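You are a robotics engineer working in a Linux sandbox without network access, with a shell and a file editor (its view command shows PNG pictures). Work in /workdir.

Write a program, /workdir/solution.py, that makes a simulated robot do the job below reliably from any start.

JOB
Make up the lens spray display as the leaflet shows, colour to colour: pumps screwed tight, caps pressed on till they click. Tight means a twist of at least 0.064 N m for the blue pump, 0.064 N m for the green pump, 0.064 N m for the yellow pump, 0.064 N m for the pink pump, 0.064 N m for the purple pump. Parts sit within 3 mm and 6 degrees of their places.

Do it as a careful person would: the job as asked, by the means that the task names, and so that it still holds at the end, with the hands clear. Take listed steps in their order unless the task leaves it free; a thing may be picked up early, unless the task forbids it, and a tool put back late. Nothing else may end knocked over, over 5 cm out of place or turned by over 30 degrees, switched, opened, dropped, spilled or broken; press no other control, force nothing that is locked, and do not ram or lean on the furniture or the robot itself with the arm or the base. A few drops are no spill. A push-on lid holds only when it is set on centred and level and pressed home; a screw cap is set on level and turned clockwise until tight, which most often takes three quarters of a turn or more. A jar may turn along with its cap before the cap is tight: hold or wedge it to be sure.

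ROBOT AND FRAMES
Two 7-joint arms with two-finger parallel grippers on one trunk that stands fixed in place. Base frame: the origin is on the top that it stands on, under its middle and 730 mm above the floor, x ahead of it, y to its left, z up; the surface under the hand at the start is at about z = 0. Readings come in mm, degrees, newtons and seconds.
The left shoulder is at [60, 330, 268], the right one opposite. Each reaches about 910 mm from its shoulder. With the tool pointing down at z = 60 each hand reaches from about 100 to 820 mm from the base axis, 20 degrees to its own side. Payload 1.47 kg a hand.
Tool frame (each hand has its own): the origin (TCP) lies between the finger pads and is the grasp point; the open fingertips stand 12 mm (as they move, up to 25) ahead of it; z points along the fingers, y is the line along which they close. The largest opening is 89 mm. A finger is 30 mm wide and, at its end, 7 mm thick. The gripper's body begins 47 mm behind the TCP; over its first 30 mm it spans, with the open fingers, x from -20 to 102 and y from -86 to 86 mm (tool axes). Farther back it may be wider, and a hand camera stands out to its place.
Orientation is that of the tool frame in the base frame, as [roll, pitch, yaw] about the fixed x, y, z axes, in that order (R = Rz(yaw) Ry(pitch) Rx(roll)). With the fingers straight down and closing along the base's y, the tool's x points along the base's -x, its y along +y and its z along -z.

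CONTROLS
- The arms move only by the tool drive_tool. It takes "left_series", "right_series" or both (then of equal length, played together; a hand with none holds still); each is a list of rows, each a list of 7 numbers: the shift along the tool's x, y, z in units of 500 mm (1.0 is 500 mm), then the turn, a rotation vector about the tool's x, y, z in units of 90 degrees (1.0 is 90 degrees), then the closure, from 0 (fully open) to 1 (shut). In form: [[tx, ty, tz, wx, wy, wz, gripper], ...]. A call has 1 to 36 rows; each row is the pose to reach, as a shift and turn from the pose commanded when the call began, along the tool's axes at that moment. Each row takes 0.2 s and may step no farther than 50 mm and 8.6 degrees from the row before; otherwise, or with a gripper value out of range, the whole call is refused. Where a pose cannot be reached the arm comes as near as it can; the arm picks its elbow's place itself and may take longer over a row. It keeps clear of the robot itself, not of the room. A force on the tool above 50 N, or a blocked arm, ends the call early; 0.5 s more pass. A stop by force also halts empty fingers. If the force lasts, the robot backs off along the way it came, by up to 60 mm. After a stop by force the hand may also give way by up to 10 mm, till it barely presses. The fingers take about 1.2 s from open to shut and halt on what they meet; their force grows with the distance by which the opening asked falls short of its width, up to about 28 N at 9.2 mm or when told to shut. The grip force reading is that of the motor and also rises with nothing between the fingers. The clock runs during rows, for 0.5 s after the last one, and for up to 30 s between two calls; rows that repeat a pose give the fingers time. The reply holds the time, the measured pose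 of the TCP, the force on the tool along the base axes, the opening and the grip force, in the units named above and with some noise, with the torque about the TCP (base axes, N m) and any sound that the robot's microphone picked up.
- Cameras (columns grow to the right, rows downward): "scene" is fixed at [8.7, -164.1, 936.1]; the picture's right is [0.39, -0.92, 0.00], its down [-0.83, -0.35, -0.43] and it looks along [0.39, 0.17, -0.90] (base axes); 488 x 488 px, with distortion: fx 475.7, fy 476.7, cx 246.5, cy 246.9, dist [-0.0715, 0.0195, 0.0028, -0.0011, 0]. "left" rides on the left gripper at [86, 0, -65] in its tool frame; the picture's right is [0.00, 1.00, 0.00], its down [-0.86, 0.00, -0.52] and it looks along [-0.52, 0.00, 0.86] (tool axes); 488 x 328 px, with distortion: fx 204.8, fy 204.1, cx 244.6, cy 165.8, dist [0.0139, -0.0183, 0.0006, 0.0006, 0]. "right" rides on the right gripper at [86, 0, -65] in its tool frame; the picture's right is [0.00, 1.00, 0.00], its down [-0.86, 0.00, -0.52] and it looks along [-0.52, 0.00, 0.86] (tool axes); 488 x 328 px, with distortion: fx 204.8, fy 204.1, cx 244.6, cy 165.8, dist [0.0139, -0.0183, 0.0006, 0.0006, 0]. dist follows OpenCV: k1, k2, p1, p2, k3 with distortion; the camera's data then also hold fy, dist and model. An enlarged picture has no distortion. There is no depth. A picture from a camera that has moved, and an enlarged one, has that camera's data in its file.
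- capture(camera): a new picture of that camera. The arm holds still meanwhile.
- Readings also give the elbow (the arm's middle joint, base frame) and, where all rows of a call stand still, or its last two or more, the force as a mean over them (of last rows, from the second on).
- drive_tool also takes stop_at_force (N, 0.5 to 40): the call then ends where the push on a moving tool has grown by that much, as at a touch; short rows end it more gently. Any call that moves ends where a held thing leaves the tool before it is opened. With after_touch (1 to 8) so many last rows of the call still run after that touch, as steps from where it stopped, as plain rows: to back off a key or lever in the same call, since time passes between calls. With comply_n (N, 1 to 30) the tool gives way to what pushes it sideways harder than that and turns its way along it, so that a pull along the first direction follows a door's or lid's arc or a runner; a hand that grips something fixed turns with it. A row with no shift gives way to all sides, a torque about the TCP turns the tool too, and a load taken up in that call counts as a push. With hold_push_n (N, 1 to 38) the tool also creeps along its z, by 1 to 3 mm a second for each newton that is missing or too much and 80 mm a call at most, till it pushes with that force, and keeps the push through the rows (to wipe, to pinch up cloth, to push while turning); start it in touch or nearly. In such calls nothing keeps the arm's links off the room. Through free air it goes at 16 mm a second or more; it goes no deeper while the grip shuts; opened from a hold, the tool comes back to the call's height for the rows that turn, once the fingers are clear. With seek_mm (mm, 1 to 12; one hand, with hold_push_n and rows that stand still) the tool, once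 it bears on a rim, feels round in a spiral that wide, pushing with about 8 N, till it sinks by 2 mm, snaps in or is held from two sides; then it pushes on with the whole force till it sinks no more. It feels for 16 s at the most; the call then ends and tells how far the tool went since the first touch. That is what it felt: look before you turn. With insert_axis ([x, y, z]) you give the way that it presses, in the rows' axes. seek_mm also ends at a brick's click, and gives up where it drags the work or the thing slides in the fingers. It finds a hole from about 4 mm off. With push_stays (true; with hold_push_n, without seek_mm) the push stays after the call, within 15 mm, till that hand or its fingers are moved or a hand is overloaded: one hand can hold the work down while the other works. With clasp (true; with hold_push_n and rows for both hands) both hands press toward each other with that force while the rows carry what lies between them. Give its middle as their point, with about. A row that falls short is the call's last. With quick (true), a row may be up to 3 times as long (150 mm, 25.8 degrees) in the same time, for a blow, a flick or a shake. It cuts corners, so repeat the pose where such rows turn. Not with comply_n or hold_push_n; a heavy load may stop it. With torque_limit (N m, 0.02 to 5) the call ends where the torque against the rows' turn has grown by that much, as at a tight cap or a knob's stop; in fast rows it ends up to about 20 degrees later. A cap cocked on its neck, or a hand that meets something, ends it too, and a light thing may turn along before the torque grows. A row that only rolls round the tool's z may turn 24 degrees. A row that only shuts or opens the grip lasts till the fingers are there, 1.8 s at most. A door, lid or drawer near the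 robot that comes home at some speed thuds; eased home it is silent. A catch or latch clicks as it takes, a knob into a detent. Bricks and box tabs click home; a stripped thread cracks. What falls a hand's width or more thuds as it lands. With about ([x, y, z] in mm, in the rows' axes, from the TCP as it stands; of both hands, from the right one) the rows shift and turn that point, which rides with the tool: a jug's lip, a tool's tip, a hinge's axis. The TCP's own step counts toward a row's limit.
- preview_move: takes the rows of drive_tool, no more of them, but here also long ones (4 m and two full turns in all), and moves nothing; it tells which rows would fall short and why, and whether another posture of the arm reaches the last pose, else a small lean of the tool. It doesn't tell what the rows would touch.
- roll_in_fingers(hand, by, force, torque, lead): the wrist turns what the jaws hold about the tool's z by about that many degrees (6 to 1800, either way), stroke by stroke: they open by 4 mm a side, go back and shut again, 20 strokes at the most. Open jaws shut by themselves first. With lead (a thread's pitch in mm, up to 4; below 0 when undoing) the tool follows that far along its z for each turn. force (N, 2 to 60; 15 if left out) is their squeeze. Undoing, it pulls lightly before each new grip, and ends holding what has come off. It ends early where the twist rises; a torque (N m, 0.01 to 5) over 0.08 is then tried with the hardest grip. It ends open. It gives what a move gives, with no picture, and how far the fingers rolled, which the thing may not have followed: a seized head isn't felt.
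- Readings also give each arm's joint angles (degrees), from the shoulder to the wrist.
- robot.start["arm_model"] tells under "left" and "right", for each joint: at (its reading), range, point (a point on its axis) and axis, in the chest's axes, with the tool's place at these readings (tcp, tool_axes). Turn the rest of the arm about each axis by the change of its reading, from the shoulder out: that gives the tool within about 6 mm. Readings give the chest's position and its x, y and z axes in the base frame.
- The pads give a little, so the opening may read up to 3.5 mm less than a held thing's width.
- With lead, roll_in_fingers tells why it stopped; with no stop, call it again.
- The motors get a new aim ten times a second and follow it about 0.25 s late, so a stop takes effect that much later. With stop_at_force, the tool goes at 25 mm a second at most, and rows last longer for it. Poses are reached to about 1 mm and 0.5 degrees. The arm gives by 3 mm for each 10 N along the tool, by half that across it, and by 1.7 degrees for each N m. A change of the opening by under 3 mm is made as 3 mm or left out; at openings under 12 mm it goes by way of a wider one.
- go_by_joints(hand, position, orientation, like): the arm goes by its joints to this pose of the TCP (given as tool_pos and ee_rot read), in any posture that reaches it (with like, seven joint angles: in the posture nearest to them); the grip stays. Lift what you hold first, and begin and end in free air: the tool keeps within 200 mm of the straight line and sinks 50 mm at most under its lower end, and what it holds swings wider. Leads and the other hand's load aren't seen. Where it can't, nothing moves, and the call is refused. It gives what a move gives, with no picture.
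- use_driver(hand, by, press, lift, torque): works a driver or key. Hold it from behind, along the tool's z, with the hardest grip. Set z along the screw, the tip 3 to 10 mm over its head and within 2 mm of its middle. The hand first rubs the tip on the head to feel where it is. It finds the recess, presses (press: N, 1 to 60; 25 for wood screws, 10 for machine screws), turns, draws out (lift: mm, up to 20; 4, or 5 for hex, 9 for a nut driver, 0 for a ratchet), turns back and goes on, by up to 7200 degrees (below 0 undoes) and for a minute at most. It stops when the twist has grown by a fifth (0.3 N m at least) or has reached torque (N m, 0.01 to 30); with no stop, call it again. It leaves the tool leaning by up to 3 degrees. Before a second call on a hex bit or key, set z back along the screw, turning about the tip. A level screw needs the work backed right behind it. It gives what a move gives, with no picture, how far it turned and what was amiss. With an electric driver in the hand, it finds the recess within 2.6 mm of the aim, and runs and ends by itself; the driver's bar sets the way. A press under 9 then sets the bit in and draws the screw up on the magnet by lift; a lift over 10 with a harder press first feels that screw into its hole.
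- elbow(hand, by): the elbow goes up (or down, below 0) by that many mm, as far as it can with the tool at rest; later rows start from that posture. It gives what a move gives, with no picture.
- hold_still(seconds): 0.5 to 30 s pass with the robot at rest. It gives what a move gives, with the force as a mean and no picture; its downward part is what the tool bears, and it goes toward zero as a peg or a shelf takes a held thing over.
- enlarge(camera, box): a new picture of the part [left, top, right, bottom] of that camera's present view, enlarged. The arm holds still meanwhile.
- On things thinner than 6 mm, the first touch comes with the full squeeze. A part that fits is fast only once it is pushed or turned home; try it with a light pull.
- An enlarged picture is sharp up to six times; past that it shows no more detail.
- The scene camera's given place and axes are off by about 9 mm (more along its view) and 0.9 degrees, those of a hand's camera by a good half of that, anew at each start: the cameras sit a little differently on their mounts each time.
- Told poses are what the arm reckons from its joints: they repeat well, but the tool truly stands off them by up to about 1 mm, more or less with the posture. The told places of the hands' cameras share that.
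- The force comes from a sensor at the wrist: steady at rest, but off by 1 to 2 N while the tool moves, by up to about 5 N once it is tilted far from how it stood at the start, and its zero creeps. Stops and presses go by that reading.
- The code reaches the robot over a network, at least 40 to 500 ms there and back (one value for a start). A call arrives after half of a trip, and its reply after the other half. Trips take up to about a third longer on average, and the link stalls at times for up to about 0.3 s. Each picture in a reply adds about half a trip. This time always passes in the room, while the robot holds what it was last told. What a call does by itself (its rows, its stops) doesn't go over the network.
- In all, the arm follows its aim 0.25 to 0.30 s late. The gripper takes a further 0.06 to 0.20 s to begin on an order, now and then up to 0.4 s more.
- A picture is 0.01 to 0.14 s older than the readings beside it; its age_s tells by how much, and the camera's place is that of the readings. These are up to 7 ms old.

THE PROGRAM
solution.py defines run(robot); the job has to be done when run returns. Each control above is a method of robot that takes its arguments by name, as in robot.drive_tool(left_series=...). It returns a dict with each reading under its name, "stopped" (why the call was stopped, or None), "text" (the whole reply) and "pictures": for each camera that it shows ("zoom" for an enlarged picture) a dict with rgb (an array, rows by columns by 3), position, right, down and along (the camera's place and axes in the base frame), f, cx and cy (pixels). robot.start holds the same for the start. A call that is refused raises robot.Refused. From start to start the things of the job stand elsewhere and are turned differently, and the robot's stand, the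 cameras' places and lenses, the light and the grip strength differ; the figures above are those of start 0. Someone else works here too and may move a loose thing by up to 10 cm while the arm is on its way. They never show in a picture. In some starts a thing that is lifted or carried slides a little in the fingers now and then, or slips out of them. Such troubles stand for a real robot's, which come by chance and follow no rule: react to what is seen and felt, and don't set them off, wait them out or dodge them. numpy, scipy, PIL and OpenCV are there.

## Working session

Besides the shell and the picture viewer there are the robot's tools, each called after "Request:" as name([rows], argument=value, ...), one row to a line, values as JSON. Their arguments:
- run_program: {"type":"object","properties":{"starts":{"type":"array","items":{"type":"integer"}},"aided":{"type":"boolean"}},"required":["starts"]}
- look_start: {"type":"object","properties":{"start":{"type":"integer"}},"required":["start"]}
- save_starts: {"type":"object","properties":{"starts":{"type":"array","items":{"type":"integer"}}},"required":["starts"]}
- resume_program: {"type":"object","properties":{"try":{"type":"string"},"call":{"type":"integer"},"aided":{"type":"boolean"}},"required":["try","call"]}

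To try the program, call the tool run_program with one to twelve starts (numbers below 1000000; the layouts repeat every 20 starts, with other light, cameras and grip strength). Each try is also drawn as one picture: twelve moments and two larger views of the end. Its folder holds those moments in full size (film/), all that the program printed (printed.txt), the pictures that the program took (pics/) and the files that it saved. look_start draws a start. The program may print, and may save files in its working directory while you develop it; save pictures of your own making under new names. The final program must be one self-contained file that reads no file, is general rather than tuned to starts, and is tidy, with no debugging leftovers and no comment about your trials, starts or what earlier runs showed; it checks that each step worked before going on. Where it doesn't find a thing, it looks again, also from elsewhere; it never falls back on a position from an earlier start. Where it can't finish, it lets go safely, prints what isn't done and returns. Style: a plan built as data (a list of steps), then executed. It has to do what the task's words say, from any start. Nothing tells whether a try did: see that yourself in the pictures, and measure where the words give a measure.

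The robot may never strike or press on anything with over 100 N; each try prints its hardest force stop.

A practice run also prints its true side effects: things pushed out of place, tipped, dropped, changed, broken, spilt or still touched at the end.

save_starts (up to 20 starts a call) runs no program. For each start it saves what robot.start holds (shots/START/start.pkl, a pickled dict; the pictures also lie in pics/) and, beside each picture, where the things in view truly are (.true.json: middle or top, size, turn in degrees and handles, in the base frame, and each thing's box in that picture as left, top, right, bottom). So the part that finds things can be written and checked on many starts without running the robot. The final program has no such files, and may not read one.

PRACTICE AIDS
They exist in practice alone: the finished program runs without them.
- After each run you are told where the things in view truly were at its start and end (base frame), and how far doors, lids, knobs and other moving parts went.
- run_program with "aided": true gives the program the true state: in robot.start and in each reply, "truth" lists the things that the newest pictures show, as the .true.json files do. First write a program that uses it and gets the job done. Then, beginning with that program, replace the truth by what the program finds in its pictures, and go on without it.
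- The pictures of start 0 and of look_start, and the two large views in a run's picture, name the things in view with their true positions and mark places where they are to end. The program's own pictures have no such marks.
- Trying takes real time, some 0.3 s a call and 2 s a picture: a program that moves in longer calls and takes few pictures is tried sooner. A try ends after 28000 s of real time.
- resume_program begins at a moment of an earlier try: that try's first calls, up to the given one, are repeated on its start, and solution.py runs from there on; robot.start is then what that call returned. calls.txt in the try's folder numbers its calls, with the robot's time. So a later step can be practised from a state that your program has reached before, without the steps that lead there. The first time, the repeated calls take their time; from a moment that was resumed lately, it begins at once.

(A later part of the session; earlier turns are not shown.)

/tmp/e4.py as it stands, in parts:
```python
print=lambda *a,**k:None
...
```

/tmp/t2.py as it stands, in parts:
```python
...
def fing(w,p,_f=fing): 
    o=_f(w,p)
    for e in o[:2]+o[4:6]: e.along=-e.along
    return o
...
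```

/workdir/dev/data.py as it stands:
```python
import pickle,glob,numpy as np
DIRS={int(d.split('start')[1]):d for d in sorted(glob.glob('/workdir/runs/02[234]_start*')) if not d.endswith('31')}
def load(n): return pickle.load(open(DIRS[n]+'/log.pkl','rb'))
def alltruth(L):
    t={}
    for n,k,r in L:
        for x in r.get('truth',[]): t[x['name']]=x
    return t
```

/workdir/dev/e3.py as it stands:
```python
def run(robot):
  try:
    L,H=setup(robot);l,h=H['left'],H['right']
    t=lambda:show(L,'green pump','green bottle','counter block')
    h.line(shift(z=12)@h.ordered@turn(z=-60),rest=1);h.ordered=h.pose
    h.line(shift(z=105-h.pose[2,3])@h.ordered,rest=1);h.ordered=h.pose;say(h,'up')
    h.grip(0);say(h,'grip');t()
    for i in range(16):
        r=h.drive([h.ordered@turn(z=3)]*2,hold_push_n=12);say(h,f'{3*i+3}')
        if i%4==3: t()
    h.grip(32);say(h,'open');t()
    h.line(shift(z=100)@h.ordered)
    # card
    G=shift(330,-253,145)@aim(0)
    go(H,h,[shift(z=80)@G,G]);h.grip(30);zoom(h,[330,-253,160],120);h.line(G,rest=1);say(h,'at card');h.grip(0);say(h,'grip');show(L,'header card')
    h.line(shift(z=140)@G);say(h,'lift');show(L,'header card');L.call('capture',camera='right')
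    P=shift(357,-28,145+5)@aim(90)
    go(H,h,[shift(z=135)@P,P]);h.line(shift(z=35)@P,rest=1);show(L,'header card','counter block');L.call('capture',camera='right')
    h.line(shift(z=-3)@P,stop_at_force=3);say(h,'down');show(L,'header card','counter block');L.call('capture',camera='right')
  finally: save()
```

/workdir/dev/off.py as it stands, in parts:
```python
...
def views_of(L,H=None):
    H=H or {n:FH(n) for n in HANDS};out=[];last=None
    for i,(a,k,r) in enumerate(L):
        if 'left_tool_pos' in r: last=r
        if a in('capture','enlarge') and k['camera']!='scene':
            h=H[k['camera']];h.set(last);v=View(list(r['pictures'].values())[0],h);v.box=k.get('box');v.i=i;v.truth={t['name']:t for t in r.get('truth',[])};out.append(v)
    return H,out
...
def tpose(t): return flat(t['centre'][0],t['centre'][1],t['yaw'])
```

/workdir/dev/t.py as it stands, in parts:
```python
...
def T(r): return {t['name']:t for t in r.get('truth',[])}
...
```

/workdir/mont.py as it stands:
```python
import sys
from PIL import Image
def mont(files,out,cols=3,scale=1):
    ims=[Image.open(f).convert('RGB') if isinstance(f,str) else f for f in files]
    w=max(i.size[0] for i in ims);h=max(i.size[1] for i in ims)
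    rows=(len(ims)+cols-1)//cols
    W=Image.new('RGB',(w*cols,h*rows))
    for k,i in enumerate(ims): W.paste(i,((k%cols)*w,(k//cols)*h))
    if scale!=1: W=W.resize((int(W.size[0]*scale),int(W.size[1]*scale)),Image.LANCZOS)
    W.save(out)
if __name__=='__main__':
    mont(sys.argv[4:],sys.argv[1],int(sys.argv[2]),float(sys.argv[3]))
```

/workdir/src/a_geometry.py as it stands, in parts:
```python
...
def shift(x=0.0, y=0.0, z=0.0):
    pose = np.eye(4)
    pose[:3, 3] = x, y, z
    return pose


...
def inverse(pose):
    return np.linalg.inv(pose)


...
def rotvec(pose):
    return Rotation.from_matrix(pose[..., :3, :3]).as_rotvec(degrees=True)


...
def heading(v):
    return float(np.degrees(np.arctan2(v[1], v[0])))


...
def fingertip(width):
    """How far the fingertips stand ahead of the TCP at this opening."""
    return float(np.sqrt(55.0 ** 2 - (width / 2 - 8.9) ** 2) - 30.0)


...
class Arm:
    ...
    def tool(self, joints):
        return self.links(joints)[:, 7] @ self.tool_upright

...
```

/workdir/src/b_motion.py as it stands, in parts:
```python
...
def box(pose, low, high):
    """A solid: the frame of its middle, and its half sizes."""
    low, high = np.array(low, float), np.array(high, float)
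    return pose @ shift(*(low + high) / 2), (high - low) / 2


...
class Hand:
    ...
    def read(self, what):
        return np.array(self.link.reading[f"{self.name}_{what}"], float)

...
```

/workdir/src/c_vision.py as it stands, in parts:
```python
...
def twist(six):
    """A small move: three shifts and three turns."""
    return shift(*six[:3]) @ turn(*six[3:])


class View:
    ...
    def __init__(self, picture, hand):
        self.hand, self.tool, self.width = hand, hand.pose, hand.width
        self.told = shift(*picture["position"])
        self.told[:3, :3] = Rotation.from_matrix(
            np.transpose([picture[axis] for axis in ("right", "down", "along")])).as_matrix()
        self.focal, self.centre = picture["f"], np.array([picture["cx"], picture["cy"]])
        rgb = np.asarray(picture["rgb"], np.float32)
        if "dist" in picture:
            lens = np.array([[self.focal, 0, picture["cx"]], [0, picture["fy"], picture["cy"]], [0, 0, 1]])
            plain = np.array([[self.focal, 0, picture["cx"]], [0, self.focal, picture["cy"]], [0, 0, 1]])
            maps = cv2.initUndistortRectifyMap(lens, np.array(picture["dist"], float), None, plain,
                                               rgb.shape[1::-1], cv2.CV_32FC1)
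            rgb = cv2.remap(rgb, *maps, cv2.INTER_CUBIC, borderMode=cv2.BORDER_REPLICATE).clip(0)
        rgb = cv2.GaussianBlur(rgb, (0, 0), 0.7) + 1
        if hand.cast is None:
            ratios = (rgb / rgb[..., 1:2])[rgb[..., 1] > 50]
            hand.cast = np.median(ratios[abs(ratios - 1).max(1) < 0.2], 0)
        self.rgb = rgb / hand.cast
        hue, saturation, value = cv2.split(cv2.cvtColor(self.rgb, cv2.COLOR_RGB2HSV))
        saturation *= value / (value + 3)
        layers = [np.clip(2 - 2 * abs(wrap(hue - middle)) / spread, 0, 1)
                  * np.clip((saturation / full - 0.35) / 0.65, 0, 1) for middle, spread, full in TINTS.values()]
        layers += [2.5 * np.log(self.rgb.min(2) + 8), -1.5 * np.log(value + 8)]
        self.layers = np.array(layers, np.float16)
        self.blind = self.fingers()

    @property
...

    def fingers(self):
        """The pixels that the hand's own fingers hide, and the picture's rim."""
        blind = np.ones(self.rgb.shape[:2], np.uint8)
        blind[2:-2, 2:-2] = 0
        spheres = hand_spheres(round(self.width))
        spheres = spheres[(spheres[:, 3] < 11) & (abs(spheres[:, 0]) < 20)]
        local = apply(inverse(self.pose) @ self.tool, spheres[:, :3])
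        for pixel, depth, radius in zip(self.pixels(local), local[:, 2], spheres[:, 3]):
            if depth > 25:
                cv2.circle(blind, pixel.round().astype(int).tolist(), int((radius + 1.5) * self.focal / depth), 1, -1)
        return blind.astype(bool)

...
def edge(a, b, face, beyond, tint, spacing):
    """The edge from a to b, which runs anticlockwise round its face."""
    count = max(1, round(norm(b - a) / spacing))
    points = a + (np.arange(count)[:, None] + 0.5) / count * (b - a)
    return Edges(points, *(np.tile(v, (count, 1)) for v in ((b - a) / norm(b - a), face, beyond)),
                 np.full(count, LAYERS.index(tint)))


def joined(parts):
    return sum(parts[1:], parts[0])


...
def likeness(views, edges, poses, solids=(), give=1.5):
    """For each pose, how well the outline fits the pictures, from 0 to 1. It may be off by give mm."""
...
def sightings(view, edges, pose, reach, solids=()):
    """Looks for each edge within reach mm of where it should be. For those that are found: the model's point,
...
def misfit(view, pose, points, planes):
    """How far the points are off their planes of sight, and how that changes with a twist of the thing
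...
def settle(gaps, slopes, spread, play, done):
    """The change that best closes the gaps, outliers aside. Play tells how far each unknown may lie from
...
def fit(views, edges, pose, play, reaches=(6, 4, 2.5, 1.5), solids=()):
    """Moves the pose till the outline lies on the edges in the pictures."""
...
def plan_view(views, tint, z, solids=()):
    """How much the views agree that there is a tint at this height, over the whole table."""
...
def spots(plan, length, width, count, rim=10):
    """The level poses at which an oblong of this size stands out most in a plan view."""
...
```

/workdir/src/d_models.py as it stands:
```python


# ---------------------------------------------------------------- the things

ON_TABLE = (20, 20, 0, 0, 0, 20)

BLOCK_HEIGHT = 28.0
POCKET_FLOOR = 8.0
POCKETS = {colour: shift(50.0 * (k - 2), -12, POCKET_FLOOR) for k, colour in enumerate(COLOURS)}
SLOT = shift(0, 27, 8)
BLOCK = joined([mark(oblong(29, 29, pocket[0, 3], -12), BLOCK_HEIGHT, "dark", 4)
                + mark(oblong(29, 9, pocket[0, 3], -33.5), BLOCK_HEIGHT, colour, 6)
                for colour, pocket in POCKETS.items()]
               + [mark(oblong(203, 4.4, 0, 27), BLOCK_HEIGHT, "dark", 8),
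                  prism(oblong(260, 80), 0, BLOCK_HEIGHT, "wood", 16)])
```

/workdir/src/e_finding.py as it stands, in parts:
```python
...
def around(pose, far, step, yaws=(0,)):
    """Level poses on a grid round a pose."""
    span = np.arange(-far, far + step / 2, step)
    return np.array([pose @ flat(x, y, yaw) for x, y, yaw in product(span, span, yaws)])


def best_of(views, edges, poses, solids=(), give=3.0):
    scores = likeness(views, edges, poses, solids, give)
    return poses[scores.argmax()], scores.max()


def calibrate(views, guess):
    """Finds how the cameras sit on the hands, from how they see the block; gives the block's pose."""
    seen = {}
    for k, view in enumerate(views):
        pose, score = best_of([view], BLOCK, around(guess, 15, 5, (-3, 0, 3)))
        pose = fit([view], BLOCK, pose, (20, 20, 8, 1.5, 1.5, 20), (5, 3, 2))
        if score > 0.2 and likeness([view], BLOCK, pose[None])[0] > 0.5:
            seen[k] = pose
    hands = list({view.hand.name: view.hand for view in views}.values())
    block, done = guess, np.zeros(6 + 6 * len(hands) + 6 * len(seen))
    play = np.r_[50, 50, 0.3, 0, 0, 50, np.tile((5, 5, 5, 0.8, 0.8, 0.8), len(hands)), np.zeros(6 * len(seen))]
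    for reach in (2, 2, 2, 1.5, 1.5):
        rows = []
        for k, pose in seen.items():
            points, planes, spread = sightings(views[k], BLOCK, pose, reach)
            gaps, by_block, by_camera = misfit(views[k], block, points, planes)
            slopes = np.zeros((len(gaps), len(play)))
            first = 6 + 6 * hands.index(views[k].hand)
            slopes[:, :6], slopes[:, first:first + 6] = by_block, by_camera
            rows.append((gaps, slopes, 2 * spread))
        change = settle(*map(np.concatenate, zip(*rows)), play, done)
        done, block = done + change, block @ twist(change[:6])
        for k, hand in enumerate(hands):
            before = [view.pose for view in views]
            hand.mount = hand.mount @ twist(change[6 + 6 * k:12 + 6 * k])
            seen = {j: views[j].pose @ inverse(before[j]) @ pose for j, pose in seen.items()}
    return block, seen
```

View /workdir/pics/a.png

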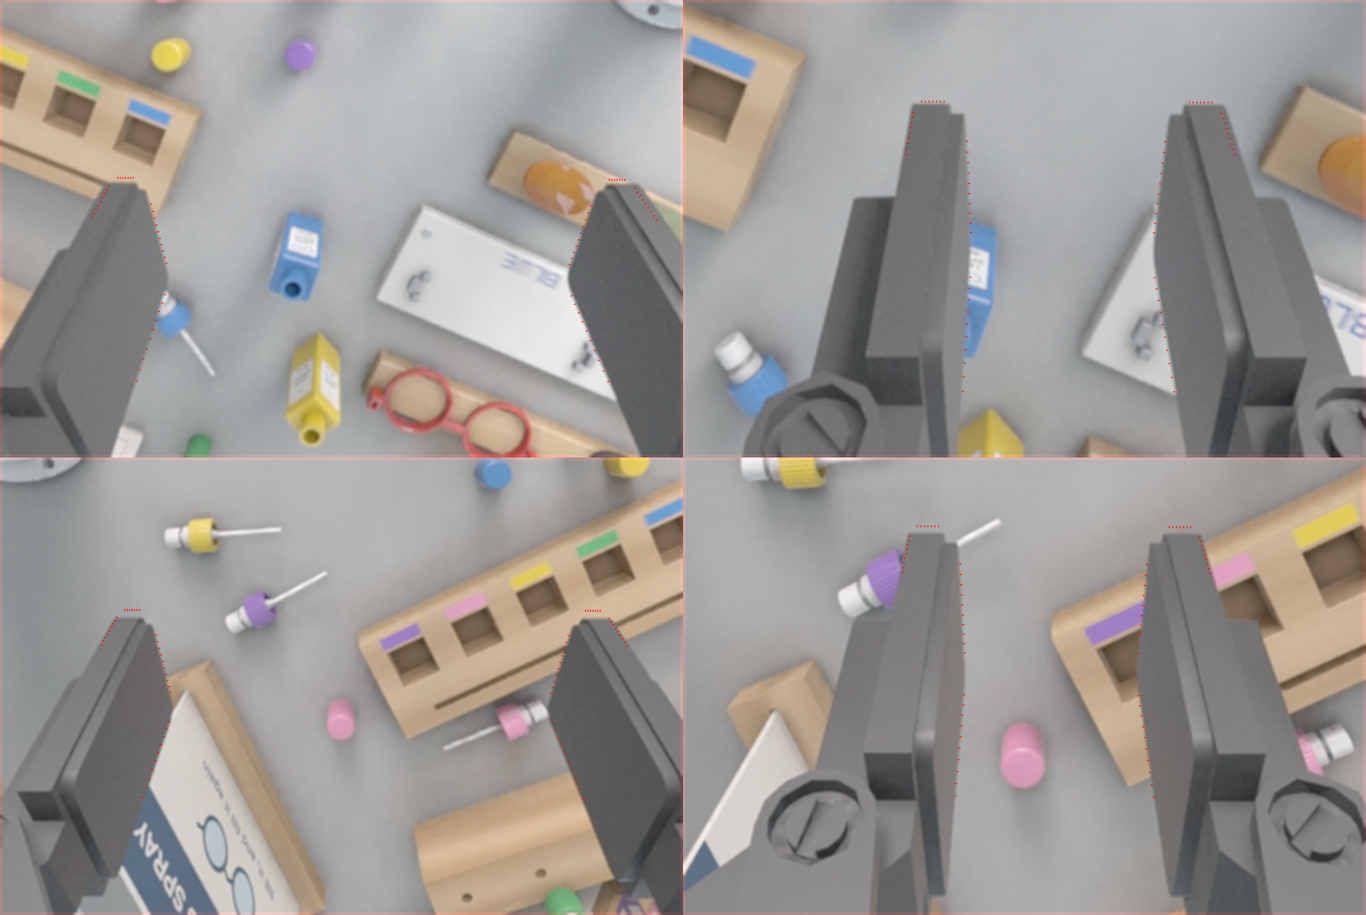

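```bash
cd /workdir; sed -i 's/    for e in o\[:2\]+o\[4:6\]: e.along=-e.along/    pass/' /tmp/t2.py; python3 /tmp/t2.py 2>&1 | tail -12
```

```text
23 l 88.8 [ 1.    0.98 -2.05 -2.44  0.68 -3.13  1.94  2.36]
23 l 27.9 [ 0.59  1.73 -2.31 -2.38  0.29 -3.04  2.49  2.61]
23 r 88.8 [  nan  0.72 -0.75 -1.66   nan -0.82  0.6   0.04]
23 r 27.6 [ 1.92   nan -0.71 -0.96  1.82 -0.87  0.87  0.6 ]
22 l 88.9 [  nan  0.64 -0.78 -1.68   nan -1.48  1.35  0.73]
22 l 27.7 [ 1.72  1.03 -1.15 -1.4   1.68 -1.68  1.56  1.32]
22 r 88.9 [-0.69   nan -1.22 -0.3  -1.06   nan -0.4   0.91]
22 r 27.7 [  nan -0.01 -0.87 -0.56 -1.05 -1.27  0.24  0.65]
[ 0.8  -0.4   0.14 -0.46  0.67 -0.21 -0.16 -0.54] [1.04 1.17 0.93 1.24 0.88 1.11 1.28 1.2 ]
[ 1.34 -0.46  0.17 -0.04  1.27 -0.45  0.17  0.04] [0.96 1.23 1.12 1.24 0.96 1.28 1.26 1.26]
[ 0.19 -0.41  0.03 -0.45  0.24  0.16 -0.07 -0.78] [0.87 0.99 1.2  1.04 0.78 1.38 0.96 1.36]
[ 0.81 -0.28 -0.06 -0.14  0.73 -0.11  0.   -0.33] [1.18 1.21 1.22 1.14 1.27 1.3  1.14 1.2 ]
```

```bash
cd /workdir; python3 - <<'E'
import re
s=open('src/c_vision.py').read()
s=s.replace('''        self.blind = self.fingers()
''','''        self.mask()
''').replace('''    def fingers(self):
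        """The pixels that the hand's own fingers hide, and the picture's rim."""''','''    def mask(self, fingers=True):
        """Marks as blind the picture's rim and what the hand's own fingers hide."""''').replace('''            if depth > 25:''','''            if fingers and depth > 25:''').replace("        return blind.astype(bool)","        self.blind = blind.astype(bool)")
open('src/c_vision.py','w').write(s)
s=open('src/d_models.py').read()
s+='''

def finger_edges(width):
    """Those edges of the two open fingers that stand out against the background."""
    tip, pad, (x, y, _) = fingertip(width), width / 2, np.eye(3)
    lines = [((15, pad + 6.3, tip - 1.4), (15, pad + 2.7, tip - 1.4), x, 0.5),
             ((15, pad + 7, tip - 11), (15, pad + 7, tip - 3), x, 1.5),
             ((10, pad, tip - 2), (-10, pad, tip - 2), -y, 3), ((-15, pad, tip - 6), (-15, pad, tip - 26), -y, 3)]
    mirror = np.array([1, -1, 1])
    lines += [(b * mirror, a * mirror, face * mirror, spacing) for a, b, face, spacing in lines]
    return joined([edge(np.array(a), np.array(b), face, -face, "dark", spacing) for a, b, face, spacing in lines])
'''
open('src/d_models.py','w').write(s)
s=open('src/e_finding.py').read()
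i=s.index('def calibrate')
s=s[:i]+'''def calibrate(views, block):
    """Finds how the cameras sit on the hands, from how they see the block and the open fingers.

    Takes a guess at the block's pose and gives a better one."""
    seen = []
    for view in views:
        pose, score = best_of([view], BLOCK, around(block, 20, 5, (-3, 0, 3)))
        pose = fit([view], BLOCK, pose, (20, 20, 10, 1.5, 1.5, 20), (5, 3, 2))
        if score > 0.2 and likeness([view], BLOCK, pose[None])[0] > 0.5:
            seen.append((view, *sightings(view, BLOCK, pose, 2)))
    hands = list(dict.fromkeys(view.hand for view in views))
    play = np.r_[50, 50, 0.3, 0, 0, 50, np.tile((6, 6, 6, 0.6, 0.6, 0.6), len(hands))]
    done = np.zeros(len(play))
    for view in views:
        view.mask(fingers=False)
    for reach in (0, 0, 6, 4, 2, 1.5):
        fingers = [(view, *sightings(view, finger_edges(view.width), view.tool, reach)) for view in views if reach]
        rows = []
        for k, (view, points, planes, spread) in enumerate(seen + fingers):
            on_block = k < len(seen)
            gaps, by_thing, by_camera = misfit(view, block if on_block else view.tool, points, planes)
            slopes = np.hstack([by_thing * on_block] + [by_camera * (hand is view.hand) for hand in hands])
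            rows.append((gaps, slopes, np.hypot(spread, 0.7 if on_block else reach / 8)))
        change = settle(*map(np.concatenate, zip(*rows)), play, done)
        done, block = done + change, block @ twist(change[:6])
        for hand, step in zip(hands, change[6:].reshape(-1, 6)):
            hand.mount = hand.mount @ twist(step)
    for view in views:
        view.mask()
    return block,[s[0] for s in seen]
'''
open('src/e_finding.py','w').write(s)
E
cat > /tmp/t1.py <<'E'
exec(open('/workdir/dev/off.py').read())
out={};D={}
for n in DIRS:
    L=load(n);H,V0=views_of(L);T=alltruth(L)
    V=[v for v in V0 if v.box is None or v.box[1]==0]
    W=[v for v in V if v.box is None]
    t0=time.time();pl=plan_view(W,'wood',28);S=spots(pl,260,80,3)
    c=[best_of(W,BLOCK,around(s,10,5,(0,180)),give=4) for s in S];g=max(c,key=lambda x:x[1])[0]
    b,seen=calibrate(V,g)
    d=np.array([(fit([v],BLOCK,b,(5,5,0,0,0,5),(3,2,1.5))-b)[:2,3] for v in seen])
    for v,x in zip(seen,d): D.setdefault(V.index(v),[]).append(x)
    t=tpose(T['counter block']);e=inverse(t)@b
    fr=[]
    for v in V0:
        if v.box and v.width<40: v.mask(False);fr.append((inverse(v.tool)@fit([v],finger_edges(v.width),v.tool,(0,5,5,0,0,0),(2,1)))[1:3,3])
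    print(n,len(seen),'err',b[:3,3]-t[:3,3],round(heading(e[:,0]),1),'rms',d.std(0),*[np.r_[h.mount[:3,3],rotvec(h.mount)] for h in H.values()],np.ravel(fr),round(time.time()-t0,1))
    out[n]=({k:h.mount for k,h in H.items()},b)
for k in sorted(D): print(k,len(D[k]),np.mean(D[k],0),np.std(D[k],0))
pickle.dump(out,open('/tmp/cal.pkl','wb'))
E
python3 /tmp/t1.py
```

```text
20 17 err [-0.94  0.66 -0.32] -0.1 rms [0.35 0.3 ] [-5.87 -0.08  1.82  0.08  0.18 -0.27] [-3.7   2.91 -6.38  0.05 -0.15 -0.2 ] [ 1.24 -1.18  0.27 -1.15] 0.9
21 17 err [-0.29  0.87 -0.74] 0.2 rms [0.47 0.84] [2.38 2.09 4.3  0.05 0.04 0.1 ] [-4.85 -4.5  -6.09  0.27  0.12  0.11] [ 0.51 -0.39  0.49 -1.1 ] 0.9
23 19 err [0.47 0.83 0.  ] -0.2 rms [0.7  0.99] [-0.23 -2.04  8.65  0.62  0.02  0.08] [2.59 5.98 1.33 0.12 0.46 0.41] [-0.77 -0.12 -0.31 -0.91] 0.9
28 19 err [-0.7   0.68 -0.75] -0.2 rms [0.27 0.35] [ 1.15  1.76 -2.12 -0.2  -0.23  0.14] [-0.42  2.28 -0.61  0.44  0.88  0.06] [ 0.79 -0.71  0.44 -0.74] 1.0
22 19 err [-0.58  0.59  0.24] 0.1 rms [0.23 0.36] [ 2.24 -2.48  1.15  0.4  -0.61  0.1 ] [ 0.06 -4.12 -2.52  0.1   0.52  0.37] [-0.57 -0.08 -0.32  0.83] 1.0
24 19 err [ 0.28  0.03 -0.42] -0.1 rms [0.52 0.32] [ 0.06  0.26  6.1  -0.02 -1.02  0.6 ] [ 1.76  0.83  2.04  0.09 -0.46  0.52] [ 0.1  -1.33 -0.7  -0.57] 1.0
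25 17 err [-0.48  0.9  -0.13] -0.1 rms [0.37 0.36] [-4.31  0.95  2.93  0.27 -0.04 -0.04] [-0.93 -2.85 -1.28  0.26  0.   -0.07] [ 0.14 -1.39 -0.45  0.39] 0.9
26 19 err [-0.76  0.12 -0.31] 0.1 rms [0.64 0.51] [ 1.06 -3.65  3.28 -0.34 -0.08  0.2 ] [ 0.85 -0.46 -6.52 -0.49 -0.38  0.09] [ 0.22 -0.28  0.72  0.75] 0.9
27 18 err [-0.45 -0.77 -0.07] 0.4 rms [0.31 0.57] [-0.76  2.05 -1.11 -0.66  0.19 -0.13] [ 2.06  0.25  0.49 -0.11 -0.66  0.34] [ 0.63 -0.28  0.7  -1.45] 1.0
29 18 err [-2.28  0.08  0.96] 0.3 rms [0.34 0.83] [-3.62 -1.46  3.69  0.06  0.17 -0.19] [ 4.3   0.46  5.76 -0.3  -0.2  -0.28] [0.65 0.21 0.45 0.18] 1.0
30 17 err [-0.22  0.94 -0.82] -0.4 rms [0.28 0.37] [-0.35  1.54  6.05  0.07  0.27 -0.27] [-4.26 -5.05  7.05 -0.21  0.41 -0.09] [ 0.04 -1.46 -0.45 -0.68] 0.9
32 19 err [-0.   -0.3   0.32] -0.5 rms [0.36 0.38] [ 6.07 -4.69 12.96  0.33 -0.17 -0.66] [-3.42  2.34  1.19 -0.29  0.15  0.33] [-0.48  0.67 -0.24  0.18] 0.9
33 18 err [ 0.3  -0.23 -0.59] -0.4 rms [0.41 0.46] [ 1.51  1.1   7.06  0.29  0.17 -0.82] [-2.79  1.47  1.1   0.14  0.17  0.15] [ 0.2  -1.09 -0.   -0.85] 0.9
34 17 err [ 0.   -0.81  0.28] -0.2 rms [0.2  0.42] [-2.16  1.07  0.65  0.   -0.24 -0.17] [ 7.17 -1.62 -0.55 -0.4   0.57 -0.05] [-0.43 -1.1  -0.44 -0.7 ] 0.9
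35 19 err [-0.01 -0.22 -0.58] -0.5 rms [0.25 0.28] [  2.25  -4.14 -11.19  -0.23   0.29   0.08] [-2.26  0.16 -1.09  0.1   0.31  0.07] [-0.33 -1.   -0.42  0.2 ] 0.9
36 19 err [ 0.09  0.06 -0.12] -0.1 rms [0.42 0.62] [-2.96 -3.32  6.82  0.2  -0.39 -0.2 ] [-5.11  4.01  0.72  0.24 -0.23  0.12] [ 0.18 -1.57 -0.04  0.61] 0.9
37 17 err [-0.24 -0.66  0.33] 0.1 rms [0.45 0.74] [-5.76 -3.07  8.22  0.42 -0.12  0.29] [-1.24 -0.66 -4.67 -0.32  0.1  -0.13] [0.47 0.69 0.46 0.31] 0.9
38 17 err [ 0.22  0.48 -0.4 ] 0.1 rms [0.34 0.37] [-5.46 -0.13 -7.19 -0.21  0.41 -0.59] [-2.27 -0.62  2.36  0.31 -0.25 -0.47] [ 0.28 -1.69 -0.22 -2.14] 0.9
39 18 err [-0.68  0.3  -0.63] -0.1 rms [0.27 0.56] [ 2.73 -2.73  9.27 -0.54  0.34 -0.24] [ 3.36  0.37  1.69  0.2  -0.28  0.16] [-0.37 -0.33 -0.56 -0.03] 0.9
0 18 [ 0.2  -0.06] [0.47 0.7 ]
1 2 [ 0.5  -0.25] [0.61 0.19]
2 2 [ 0.04 -0.14] [0.32 0.18]
3 19 [-0.16 -0.25] [0.3  0.47]
4 19 [0.03 0.08] [0.12 0.29]
5 12 [0.11 0.14] [0.26 0.34]
6 19 [-0.21 -0.02] [0.22 0.22]
7 19 [-0.01  0.13] [0.24 0.21]
8 19 [0.08 0.11] [0.22 0.21]
9 19 [ 0.15 -0.09] [0.33 0.89]
10 19 [-0.07  0.17] [0.28 0.91]
11 5 [ 0.35 -0.24] [0.73 1.01]
12 19 [-0.16 -0.4 ] [0.54 0.79]
15 19 [ 0.16 -0.12] [0.41 0.67]
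16 8 [-0.87  0.27] [1.06 0.55]
17 19 [0.26 0.24] [0.43 0.65]
18 19 [ 0.22 -0.06] [0.24 0.26]
19 19 [-0.19  0.01] [0.19 0.28]
20 19 [-0.24  0.05] [0.21 0.27]
21 19 [-0.04 -0.39] [0.17 0.25]
22 11 [-0.02  0.01] [0.17 0.23]
23 19 [-0.06  0.  ] [0.13 0.25]
```

```bash
cd /workdir; sed -i 's/np.hypot(spread, 0.7 if on_block else reach \/ 8)/np.hypot(spread, 3 if on_block else reach \/ 8)/; s/play = np.r_\[50, 50, 0.3, 0, 0, 50/play = np.r_[50, 50, 0.2, 0, 0, 50/' src/e_finding.py; python3 /tmp/t1.py | cut -c1-190 | head -19
```

```text
20 17 err [-0.95  0.71 -0.17] -0.2 rms [0.36 0.34] [-5.89  0.    2.09  0.09  0.18 -0.24] [-3.76  2.92 -6.59  0.05 -0.13 -0.19] [ 1.22 -1.21  0.25 -1.22] 0.9
21 17 err [-0.45  0.88 -0.26] 0.1 rms [0.51 0.82] [2.37 2.07 4.38 0.08 0.02 0.13] [-4.99 -4.57 -6.39  0.28  0.15  0.14] [ 0.44 -0.24  0.37 -1.04] 0.9
23 19 err [0.76 0.63 0.06] -0.1 rms [0.77 0.84] [-0.1  -1.95  8.74  0.6   0.04 -0.  ] [2.63 5.63 1.53 0.05 0.46 0.39] [-0.54 -0.26 -0.26 -0.52] 0.9
28 19 err [-0.74  0.8  -0.37] -0.2 rms [0.33 0.37] [ 1.02  1.79 -1.89 -0.19 -0.22  0.15] [-0.49  2.26 -0.97  0.43  0.9   0.08] [ 0.67 -0.66  0.4  -0.8 ] 0.9
22 19 err [-0.52  0.61  0.1 ] 0.1 rms [0.29 0.37] [ 2.27 -2.75  1.67  0.37 -0.62  0.09] [-0.04 -3.64 -2.74  0.14  0.52  0.33] [-0.55  0.39 -0.37  0.18] 0.9
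24 19 err [ 0.26 -0.04 -0.22] -0.1 rms [0.53 0.35] [ 0.08 -0.11  6.07 -0.06 -1.04  0.58] [ 1.69  0.93  2.36  0.1  -0.43  0.5 ] [ 0.12 -0.89 -0.72 -0.6 ] 1.0
25 17 err [-0.48  0.94 -0.02] -0.1 rms [0.34 0.39] [-4.3   1.01  2.94  0.28 -0.03 -0.  ] [-1.   -2.86 -1.24  0.23  0.03 -0.13] [ 0.13 -1.46 -0.43  0.35] 0.9
26 19 err [-0.68  0.17 -0.07] 0.1 rms [0.61 0.49] [ 1.12 -3.69  3.41 -0.37 -0.09  0.24] [ 0.81 -0.57 -6.7  -0.51 -0.37  0.11] [ 0.25 -0.26  0.69  0.81] 1.0
27 18 err [-0.54 -0.68 -0.01] 0.5 rms [0.29 0.55] [-0.89  2.11 -1.01 -0.62  0.22 -0.15] [ 1.9   0.13  0.39 -0.13 -0.61  0.29] [ 0.58 -0.23  0.64 -1.36] 0.9
29 18 err [-2.17  0.34  0.52] 0.3 rms [0.46 0.75] [-3.63 -1.37  3.92  0.08  0.19 -0.13] [ 4.24  0.56  5.5  -0.31 -0.22 -0.29] [ 0.63  0.19  0.37 -0.08] 0.9
30 17 err [-0.29  0.96 -0.43] -0.4 rms [0.27 0.43] [-0.34  1.59  6.1   0.08  0.26 -0.28] [-4.33 -5.11  6.93 -0.21  0.43 -0.1 ] [ 0.05 -1.5  -0.48 -0.64] 0.9
32 19 err [ 0.13 -0.45  0.23] -0.5 rms [0.42 0.46] [ 6.19 -4.58 12.35  0.34 -0.15 -0.63] [-3.26  2.49  1.76 -0.27  0.12  0.36] [-0.36  0.34 -0.15  0.17] 0.9
33 18 err [ 0.35 -0.15 -0.28] -0.4 rms [0.43 0.52] [ 1.43  1.01  7.23  0.29  0.2  -0.84] [-2.92  1.48  0.68  0.13  0.19  0.17] [ 0.18 -0.92 -0.11 -0.98] 0.8
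34 17 err [ 0.12 -0.93  0.12] -0.2 rms [0.27 0.43] [-2.16  1.14  0.44  0.01 -0.22 -0.18] [ 7.19 -1.55 -0.14 -0.38  0.57 -0.03] [-0.39 -1.21 -0.43 -0.64] 0.9
35 19 err [ 0.03 -0.22 -0.28] -0.4 rms [0.23 0.32] [  2.21  -4.15 -11.27  -0.22   0.3    0.05] [-2.3   0.16 -1.13  0.1   0.32  0.05] [-0.34 -1.   -0.43  0.16] 0.9
36 19 err [ 0.15 -0.09  0.08] -0.1 rms [0.46 0.6 ] [-3.02 -3.53  6.56  0.15 -0.39 -0.19] [-5.1   4.03  0.93  0.25 -0.21  0.12] [ 0.14 -1.45 -0.01  0.66] 0.9
37 17 err [-0.13 -0.78  0.2 ] 0.1 rms [0.42 0.79] [-5.79 -3.03  8.04  0.4  -0.12  0.35] [-1.21 -0.45 -4.13 -0.3   0.09 -0.14] [0.41 0.5  0.54 0.17] 0.9
38 17 err [ 0.25  0.49 -0.16] 0.1 rms [0.34 0.4 ] [-5.47 -0.16 -7.12 -0.21  0.42 -0.61] [-2.2  -0.75  2.19  0.31 -0.25 -0.42] [ 0.3  -1.63 -0.15 -1.98] 0.9
39 18 err [-0.75  0.41 -0.2 ] -0.1 rms [0.3  0.48] [ 2.41 -2.7   9.49 -0.5   0.37 -0.28] [ 3.08  0.17  1.33  0.16 -0.22  0.13] [-0.61 -0.2  -0.7   0.07] 0.9
```

```bash
cd /workdir; cat > /tmp/t3.py <<'E'
exec(open('/workdir/dev/off.py').read())
cal=pickle.load(open('/tmp/cal.pkl','rb'))
for n in (20,28,38,24):
    L=load(n);H,V=views_of(L)
    for k in H:H[k].mount=cal[n][0][k]
    for v in V:
        if v.box is None or v.box[1]>0:
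            v.mask(False);e=finger_edges(v.width);q=fit([v],e,v.tool,(0,5,5,0,0,0),(2,1));P,pl,s=sightings(v,e,q,1);g=misfit(v,v.tool,P,pl)[0]
            grp=np.where(P[:,0]>14,np.where(abs(P[:,1])>v.width/2+6.9,1,0),np.where(P[:,0]<-14,3,2))+4*(P[:,1]<0)
            print(n,v.hand.name[0],v.box and v.box[0],v.width,(inverse(v.tool)@q)[1:3,3],np.array([np.median(g[grp==k]) if (grp==k).any() else 9 for k in range(8)]),(inverse(v.tool)@v.told)[:3,3])
E
python3 /tmp/t3.py
```

```text
20 r None 88.8 [-0.06  0.  ] [ 0.04 -0.26 -0.47  0.17  0.2  -0.4  -0.08  0.2 ] [ 86.55  -0.66 -64.15]
20 l None 88.8 [0.7 0.8] [-0.22 -1.19  0.01  0.93 -1.15 -0.24 -1.1  -0.29] [ 87.19   0.26 -65.18]
20 l None 88.8 [-0.52  0.22] [-0.07 -0.22 -0.86 -0.35 -0.02 -0.66  0.03  0.54] [ 87.03  -0.46 -65.25]
20 l None 88.8 [ 1.38 -0.59] [ 0.46 -1.3   0.76  1.32  0.52  0.84 -1.3  -1.13] [ 86.81   0.6  -65.55]
20 l 110 88.8 [ 1.34 -0.55] [ 0.41 -1.37  0.78  1.26  0.47  0.78 -1.28 -1.13] [ 86.88   0.51 -65.63]
20 l 160 27.6 [ 1.22 -1.21] [ 0.8  -1.4   1.35  1.37  0.76  1.14 -1.15 -1.13] [ 86.74   0.71 -65.79]
20 l None 88.3 [-0.14 -0.93] [ 0.73 -0.15 -0.14  0.01  0.75 -0.22  0.14  0.27] [ 86.75  -0.23 -65.69]
20 r None 88.8 [ 0.07 -0.92] [ 0.69 -0.04 -0.18 -0.03  0.66  0.04 -0.26 -0.07] [ 85.69  -0.23 -64.61]
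20 r 110 88.8 [0.18 0.31] [ 0.85 -0.08 -0.08 -0.02  0.79  0.18 -0.39 -0.29] [ 85.64  -0.18 -64.74]
20 r 160 27.6 [ 0.25 -1.22] [ 0.74 -0.29  0.25  0.33  0.77  0.11 -0.19 -0.21] [ 85.73  -0.23 -64.59]
20 r None 88.8 [-0.25  0.25] [-0.13 -0.24 -0.68  0.09  0.02 -0.58 -0.06  0.4 ] [ 86.62  -0.76 -64.01]
20 r None 88.8 [ 0.04 -0.09] [ 0.08 -0.04 -0.59 -0.02  0.35 -0.06 -0.43 -0.17] [ 85.74  -0.61 -64.04]
28 r None 88.8 [-0.14 -0.01] [ 0.12 -0.33 -0.38  0.07  0.07 -0.76 -0.08  0.36] [ 86.61  -0.46 -64.44]
28 l None 88.8 [0.07 0.12] [-0.01 -0.56 -0.16  0.35  0.04 -0.53 -0.28  0.32] [ 87.05  -0.11 -65.14]
28 l None 88.8 [-0.56  0.1 ] [-0.04 -0.37 -0.59 -0.06  0.06 -0.84  0.09  0.67] [ 87.04  -0.33 -65.03]
28 l None 88.8 [ 0.65 -0.32] [ 0.23 -0.86  0.27  0.77  0.38  0.18 -0.91 -0.49] [ 86.53   0.26 -65.02]
28 l 110 88.8 [ 0.69 -0.37] [ 0.26 -0.83  0.26  0.68  0.4   0.25 -0.87 -0.56] [ 86.49   0.13 -65.04]
28 l 160 27.6 [ 0.67 -0.66] [ 0.41 -0.77  0.63  0.74  0.46  0.45 -0.66 -0.57] [ 86.49   0.34 -65.04]
28 l None 88.4 [-0.2   0.05] [ 0.07 -0.32 -0.58 -0.08  0.1  -0.48 -0.09  0.25] [ 86.79  -0.23 -65.29]
28 r None 88.8 [0.22 0.8 ] [-0.81 -0.38 -0.18  0.21  0.31  0.03 -0.63 -0.17] [ 85.87  -0.02 -64.32]
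28 r 110 88.8 [0.25 0.83] [-0.59 -0.31 -0.2   0.13  0.3   0.02 -0.7  -0.24] [ 85.87  -0.02 -64.32]
28 r 160 28.0 [ 0.4 -0.8] [ 0.52 -0.39  0.28  0.39  0.51  0.29 -0.5  -0.48] [ 85.86   0.02 -64.43]
28 r None 88.8 [-0.08  0.62] [-0.55 -0.22 -0.48  0.    0.16 -0.49 -0.33  0.16] [ 86.2   -0.41 -64.18]
28 r None 88.8 [-0.06 -0.31] [ 0.31 -0.14 -0.5  -0.06  0.26 -0.32 -0.36  0.09] [ 85.91  -0.39 -64.18]
38 r None 88.9 [0.64 0.24] [-0.15 -1.13  0.18  0.83  0.07 -0.1  -0.83 -0.32] [ 86.78  -0.04 -64.07]
38 l None 88.9 [ 0.28 -0.43] [ 0.55 -0.59  0.11  0.3   0.34 -0.08 -0.29 -0.21] [ 86.77   0.7  -65.68]
38 l None 88.9 [-0.61  0.28] [-0.07 -0.29 -0.76 -0.18 -0.18 -1.04  0.23  0.71] [ 87.4    0.07 -65.21]
38 l None 88.9 [0.2  0.27] [ 0.96 -0.25  0.02  0.02 -0.14  0.14 -0.36 -0.37] [ 86.17   0.69 -65.59]
38 l 110 88.9 [0.31 0.37] [ 0.85 -0.31  0.03  0.07  0.74  0.25 -0.43 -0.42] [ 86.21   0.6  -65.58]
38 l 160 27.7 [ 0.3  -1.63] [ 1.05 -0.29  0.32  0.24  1.02  0.31 -0.33 -0.36] [ 86.13   0.68 -65.61]
38 l None 88.6 [-0.66  0.48] [-0.6  -0.14 -1.04 -0.52 -0.13 -0.88  0.11  0.63] [ 87.16   0.1  -65.4 ]
38 r None 88.9 [-0.24  0.06] [ 1.35  0.42 -0.28 -0.59  1.41 -0.    0.11 -0.14] [ 85.34  -0.8  -64.53]
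38 r 110 88.9 [-0.08  0.19] [ 9.    0.44 -0.17 -0.54  9.    0.13  0.01 -0.24] [ 85.26  -0.76 -64.56]
38 r 160 27.7 [-0.15 -1.98] [ 1.25  0.27 -0.16 -0.26  1.33 -0.01  0.08 -0.03] [ 85.43  -0.85 -64.38]
38 r None 88.9 [0.42 0.25] [-0.16 -0.93 -0.07  0.67  0.05 -0.31 -0.65 -0.19] [ 86.77  -0.27 -64.06]
38 r None 88.9 [-0.25 -0.61] [ 0.49 -0.23 -0.29 -0.13  0.54 -0.52 -0.06  0.25] [ 86.3   -0.84 -64.35]
24 r None 88.8 [ 0.37 -0.3 ] [ 0.38 -0.63  0.05  0.45  0.25 -0.04 -0.67 -0.23] [ 86.64   0.53 -64.4 ]
24 l None 88.8 [-0.03 -0.16] [ 0.33 -0.21 -0.42  0.03  0.12 -0.21 -0.37  0.1 ] [ 85.81  -0.1  -65.31]
24 l None 88.8 [0.48 0.68] [-0.43 -1.38  0.04  0.91 -0.53 -0.51 -0.82  0.  ] [ 86.86   0.84 -65.31]
24 l None 88.8 [-0.35 -0.72] [ 0.91  0.12 -0.46 -0.35  0.73 -0.35 -0.03  0.26] [ 85.62  -0.31 -65.6 ]
24 l 110 88.8 [-0.22  0.22] [ 0.81  0.07 -0.38 -0.28  0.8  -0.26  0.01  0.13] [ 85.57  -0.35 -65.73]
24 l 160 28.0 [ 0.12 -0.89] [ 0.57 -0.38  0.21  0.21  0.85 -0.21  0.01  0.09] [ 86.06   0.05 -65.85]
24 l None 88.8 [ 0.6  -0.02] [ 0.11 -1.24  0.23  0.76  0.13  0.03 -0.82 -0.38] [ 86.42   0.83 -65.69]
24 r None 88.8 [-0.82  0.62] [ 0.95  0.32 -1.1  -0.77  0.18 -0.96  0.24  0.77] [ 86.47  -0.73 -64.29]
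24 r 110 88.8 [-0.72  0.77] [ 9.    0.37 -1.03 -0.77  0.26 -0.85  0.11  0.66] [ 86.38  -0.69 -64.32]
24 r 160 28.0 [-0.72 -0.6 ] [ 0.44  0.53 -0.7  -0.64  0.36 -0.91  0.69  0.83] [ 86.38  -0.69 -64.32]
24 r None 88.8 [0.08 0.17] [ 0.28 -0.33 -0.29  0.08 -0.07 -0.26 -0.72 -0.11] [ 86.59   0.15 -64.02]
24 r None 88.8 [-0.02  0.29] [ 0.03 -0.28 -0.53  0.06 -0.17 -0.38 -0.69  0.11] [ 86.43   0.14 -63.98]
```

```bash
cd /workdir; cat > /tmp/t4.py <<'E'
exec(open('/workdir/dev/off.py').read())
NOM=shift(86,0,-65);NOM[:3,:3]=Rotation.from_matrix(np.array([[0,1,0],[-.8565,0,-.5161],[-.5161,0,.8565]]).T).as_matrix()
for mode in 'AB':
  D=[];E=[];FR=[]
  for n in list(DIRS)[:12]:
    L=load(n);H,V0=views_of(L);T=alltruth(L)
    if n==20 and mode=='A':
        for v in V0:
            if v.box is None: e=inverse(v.tool)@v.told@inverse(NOM);print(v.hand.name,e[:3,3],rotvec(e),'world',(v.told@inverse(NOM)-v.tool)[:3,3])
    for v in V0:
        if mode=='A': v.told=v.tool@NOM
        else: v.tool=v.told@inverse(NOM)
    V=[v for v in V0 if v.box is None or v.box[1]==0]
    t=tpose(T['counter block'])
    b,seen=calibrate(V,t)
    d=np.array([(fit([v],BLOCK,b,(5,5,0,0,0,5),(3,2,1.5))-b)[:2,3] for v in seen]);D.append(d.std(0));E.append(b[:3,3]-t[:3,3])
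    for v in V0:
        if v.box and v.width<40: v.mask(False);FR.append((inverse(v.tool)@fit([v],finger_edges(v.width),v.tool,(0,5,5,0,0,0),(2,1)))[1:3,3])
  print(mode,np.mean(D,0),np.mean(E,0),np.std(E,0),np.mean(FR,0),np.std(FR,0))
E
python3 /tmp/t4.py
```

```text
right [ 0.42 -0.5   0.68] [-0.07 -0.11 -0.05] world [ 0.5  -0.54 -0.6 ]
left [ 1.31  0.29 -0.03] [-0.09  0.1   0.05] world [-1.09  0.58  0.51]
left [ 1.09 -0.74 -0.17] [0.08 0.05 0.13] world [-1.02  0.64  0.57]
left [ 0.79  0.81 -0.57] [-0.1  -0.01 -0.06] world [-0.81  0.51  0.83]
left [ 0.72 -0.44 -0.73] [ 0.02 -0.03  0.12] world [-0.44  0.58  0.84]
right [-0.23 -0.27  0.5 ] [-0.08  0.07  0.09] world [-0.09 -0.26 -0.55]
right [ 0.48 -0.62  0.81] [-0.09 -0.12 -0.03] world [ 0.32 -0.92 -0.57]
right [-0.15 -0.42  1.1 ] [-0.08  0.09 -0.06] world [-0.15 -0.47 -1.08]
A [0.41 0.43] [-0.28  0.22 -0.27] [0.53 0.38 0.24] [ 0.12 -0.44] [0.06 0.22]
B [0.45 0.51] [-0.52  0.35 -0.12] [0.71 0.51 0.22] [ 0.11 -0.4 ] [0.07 0.13]
```

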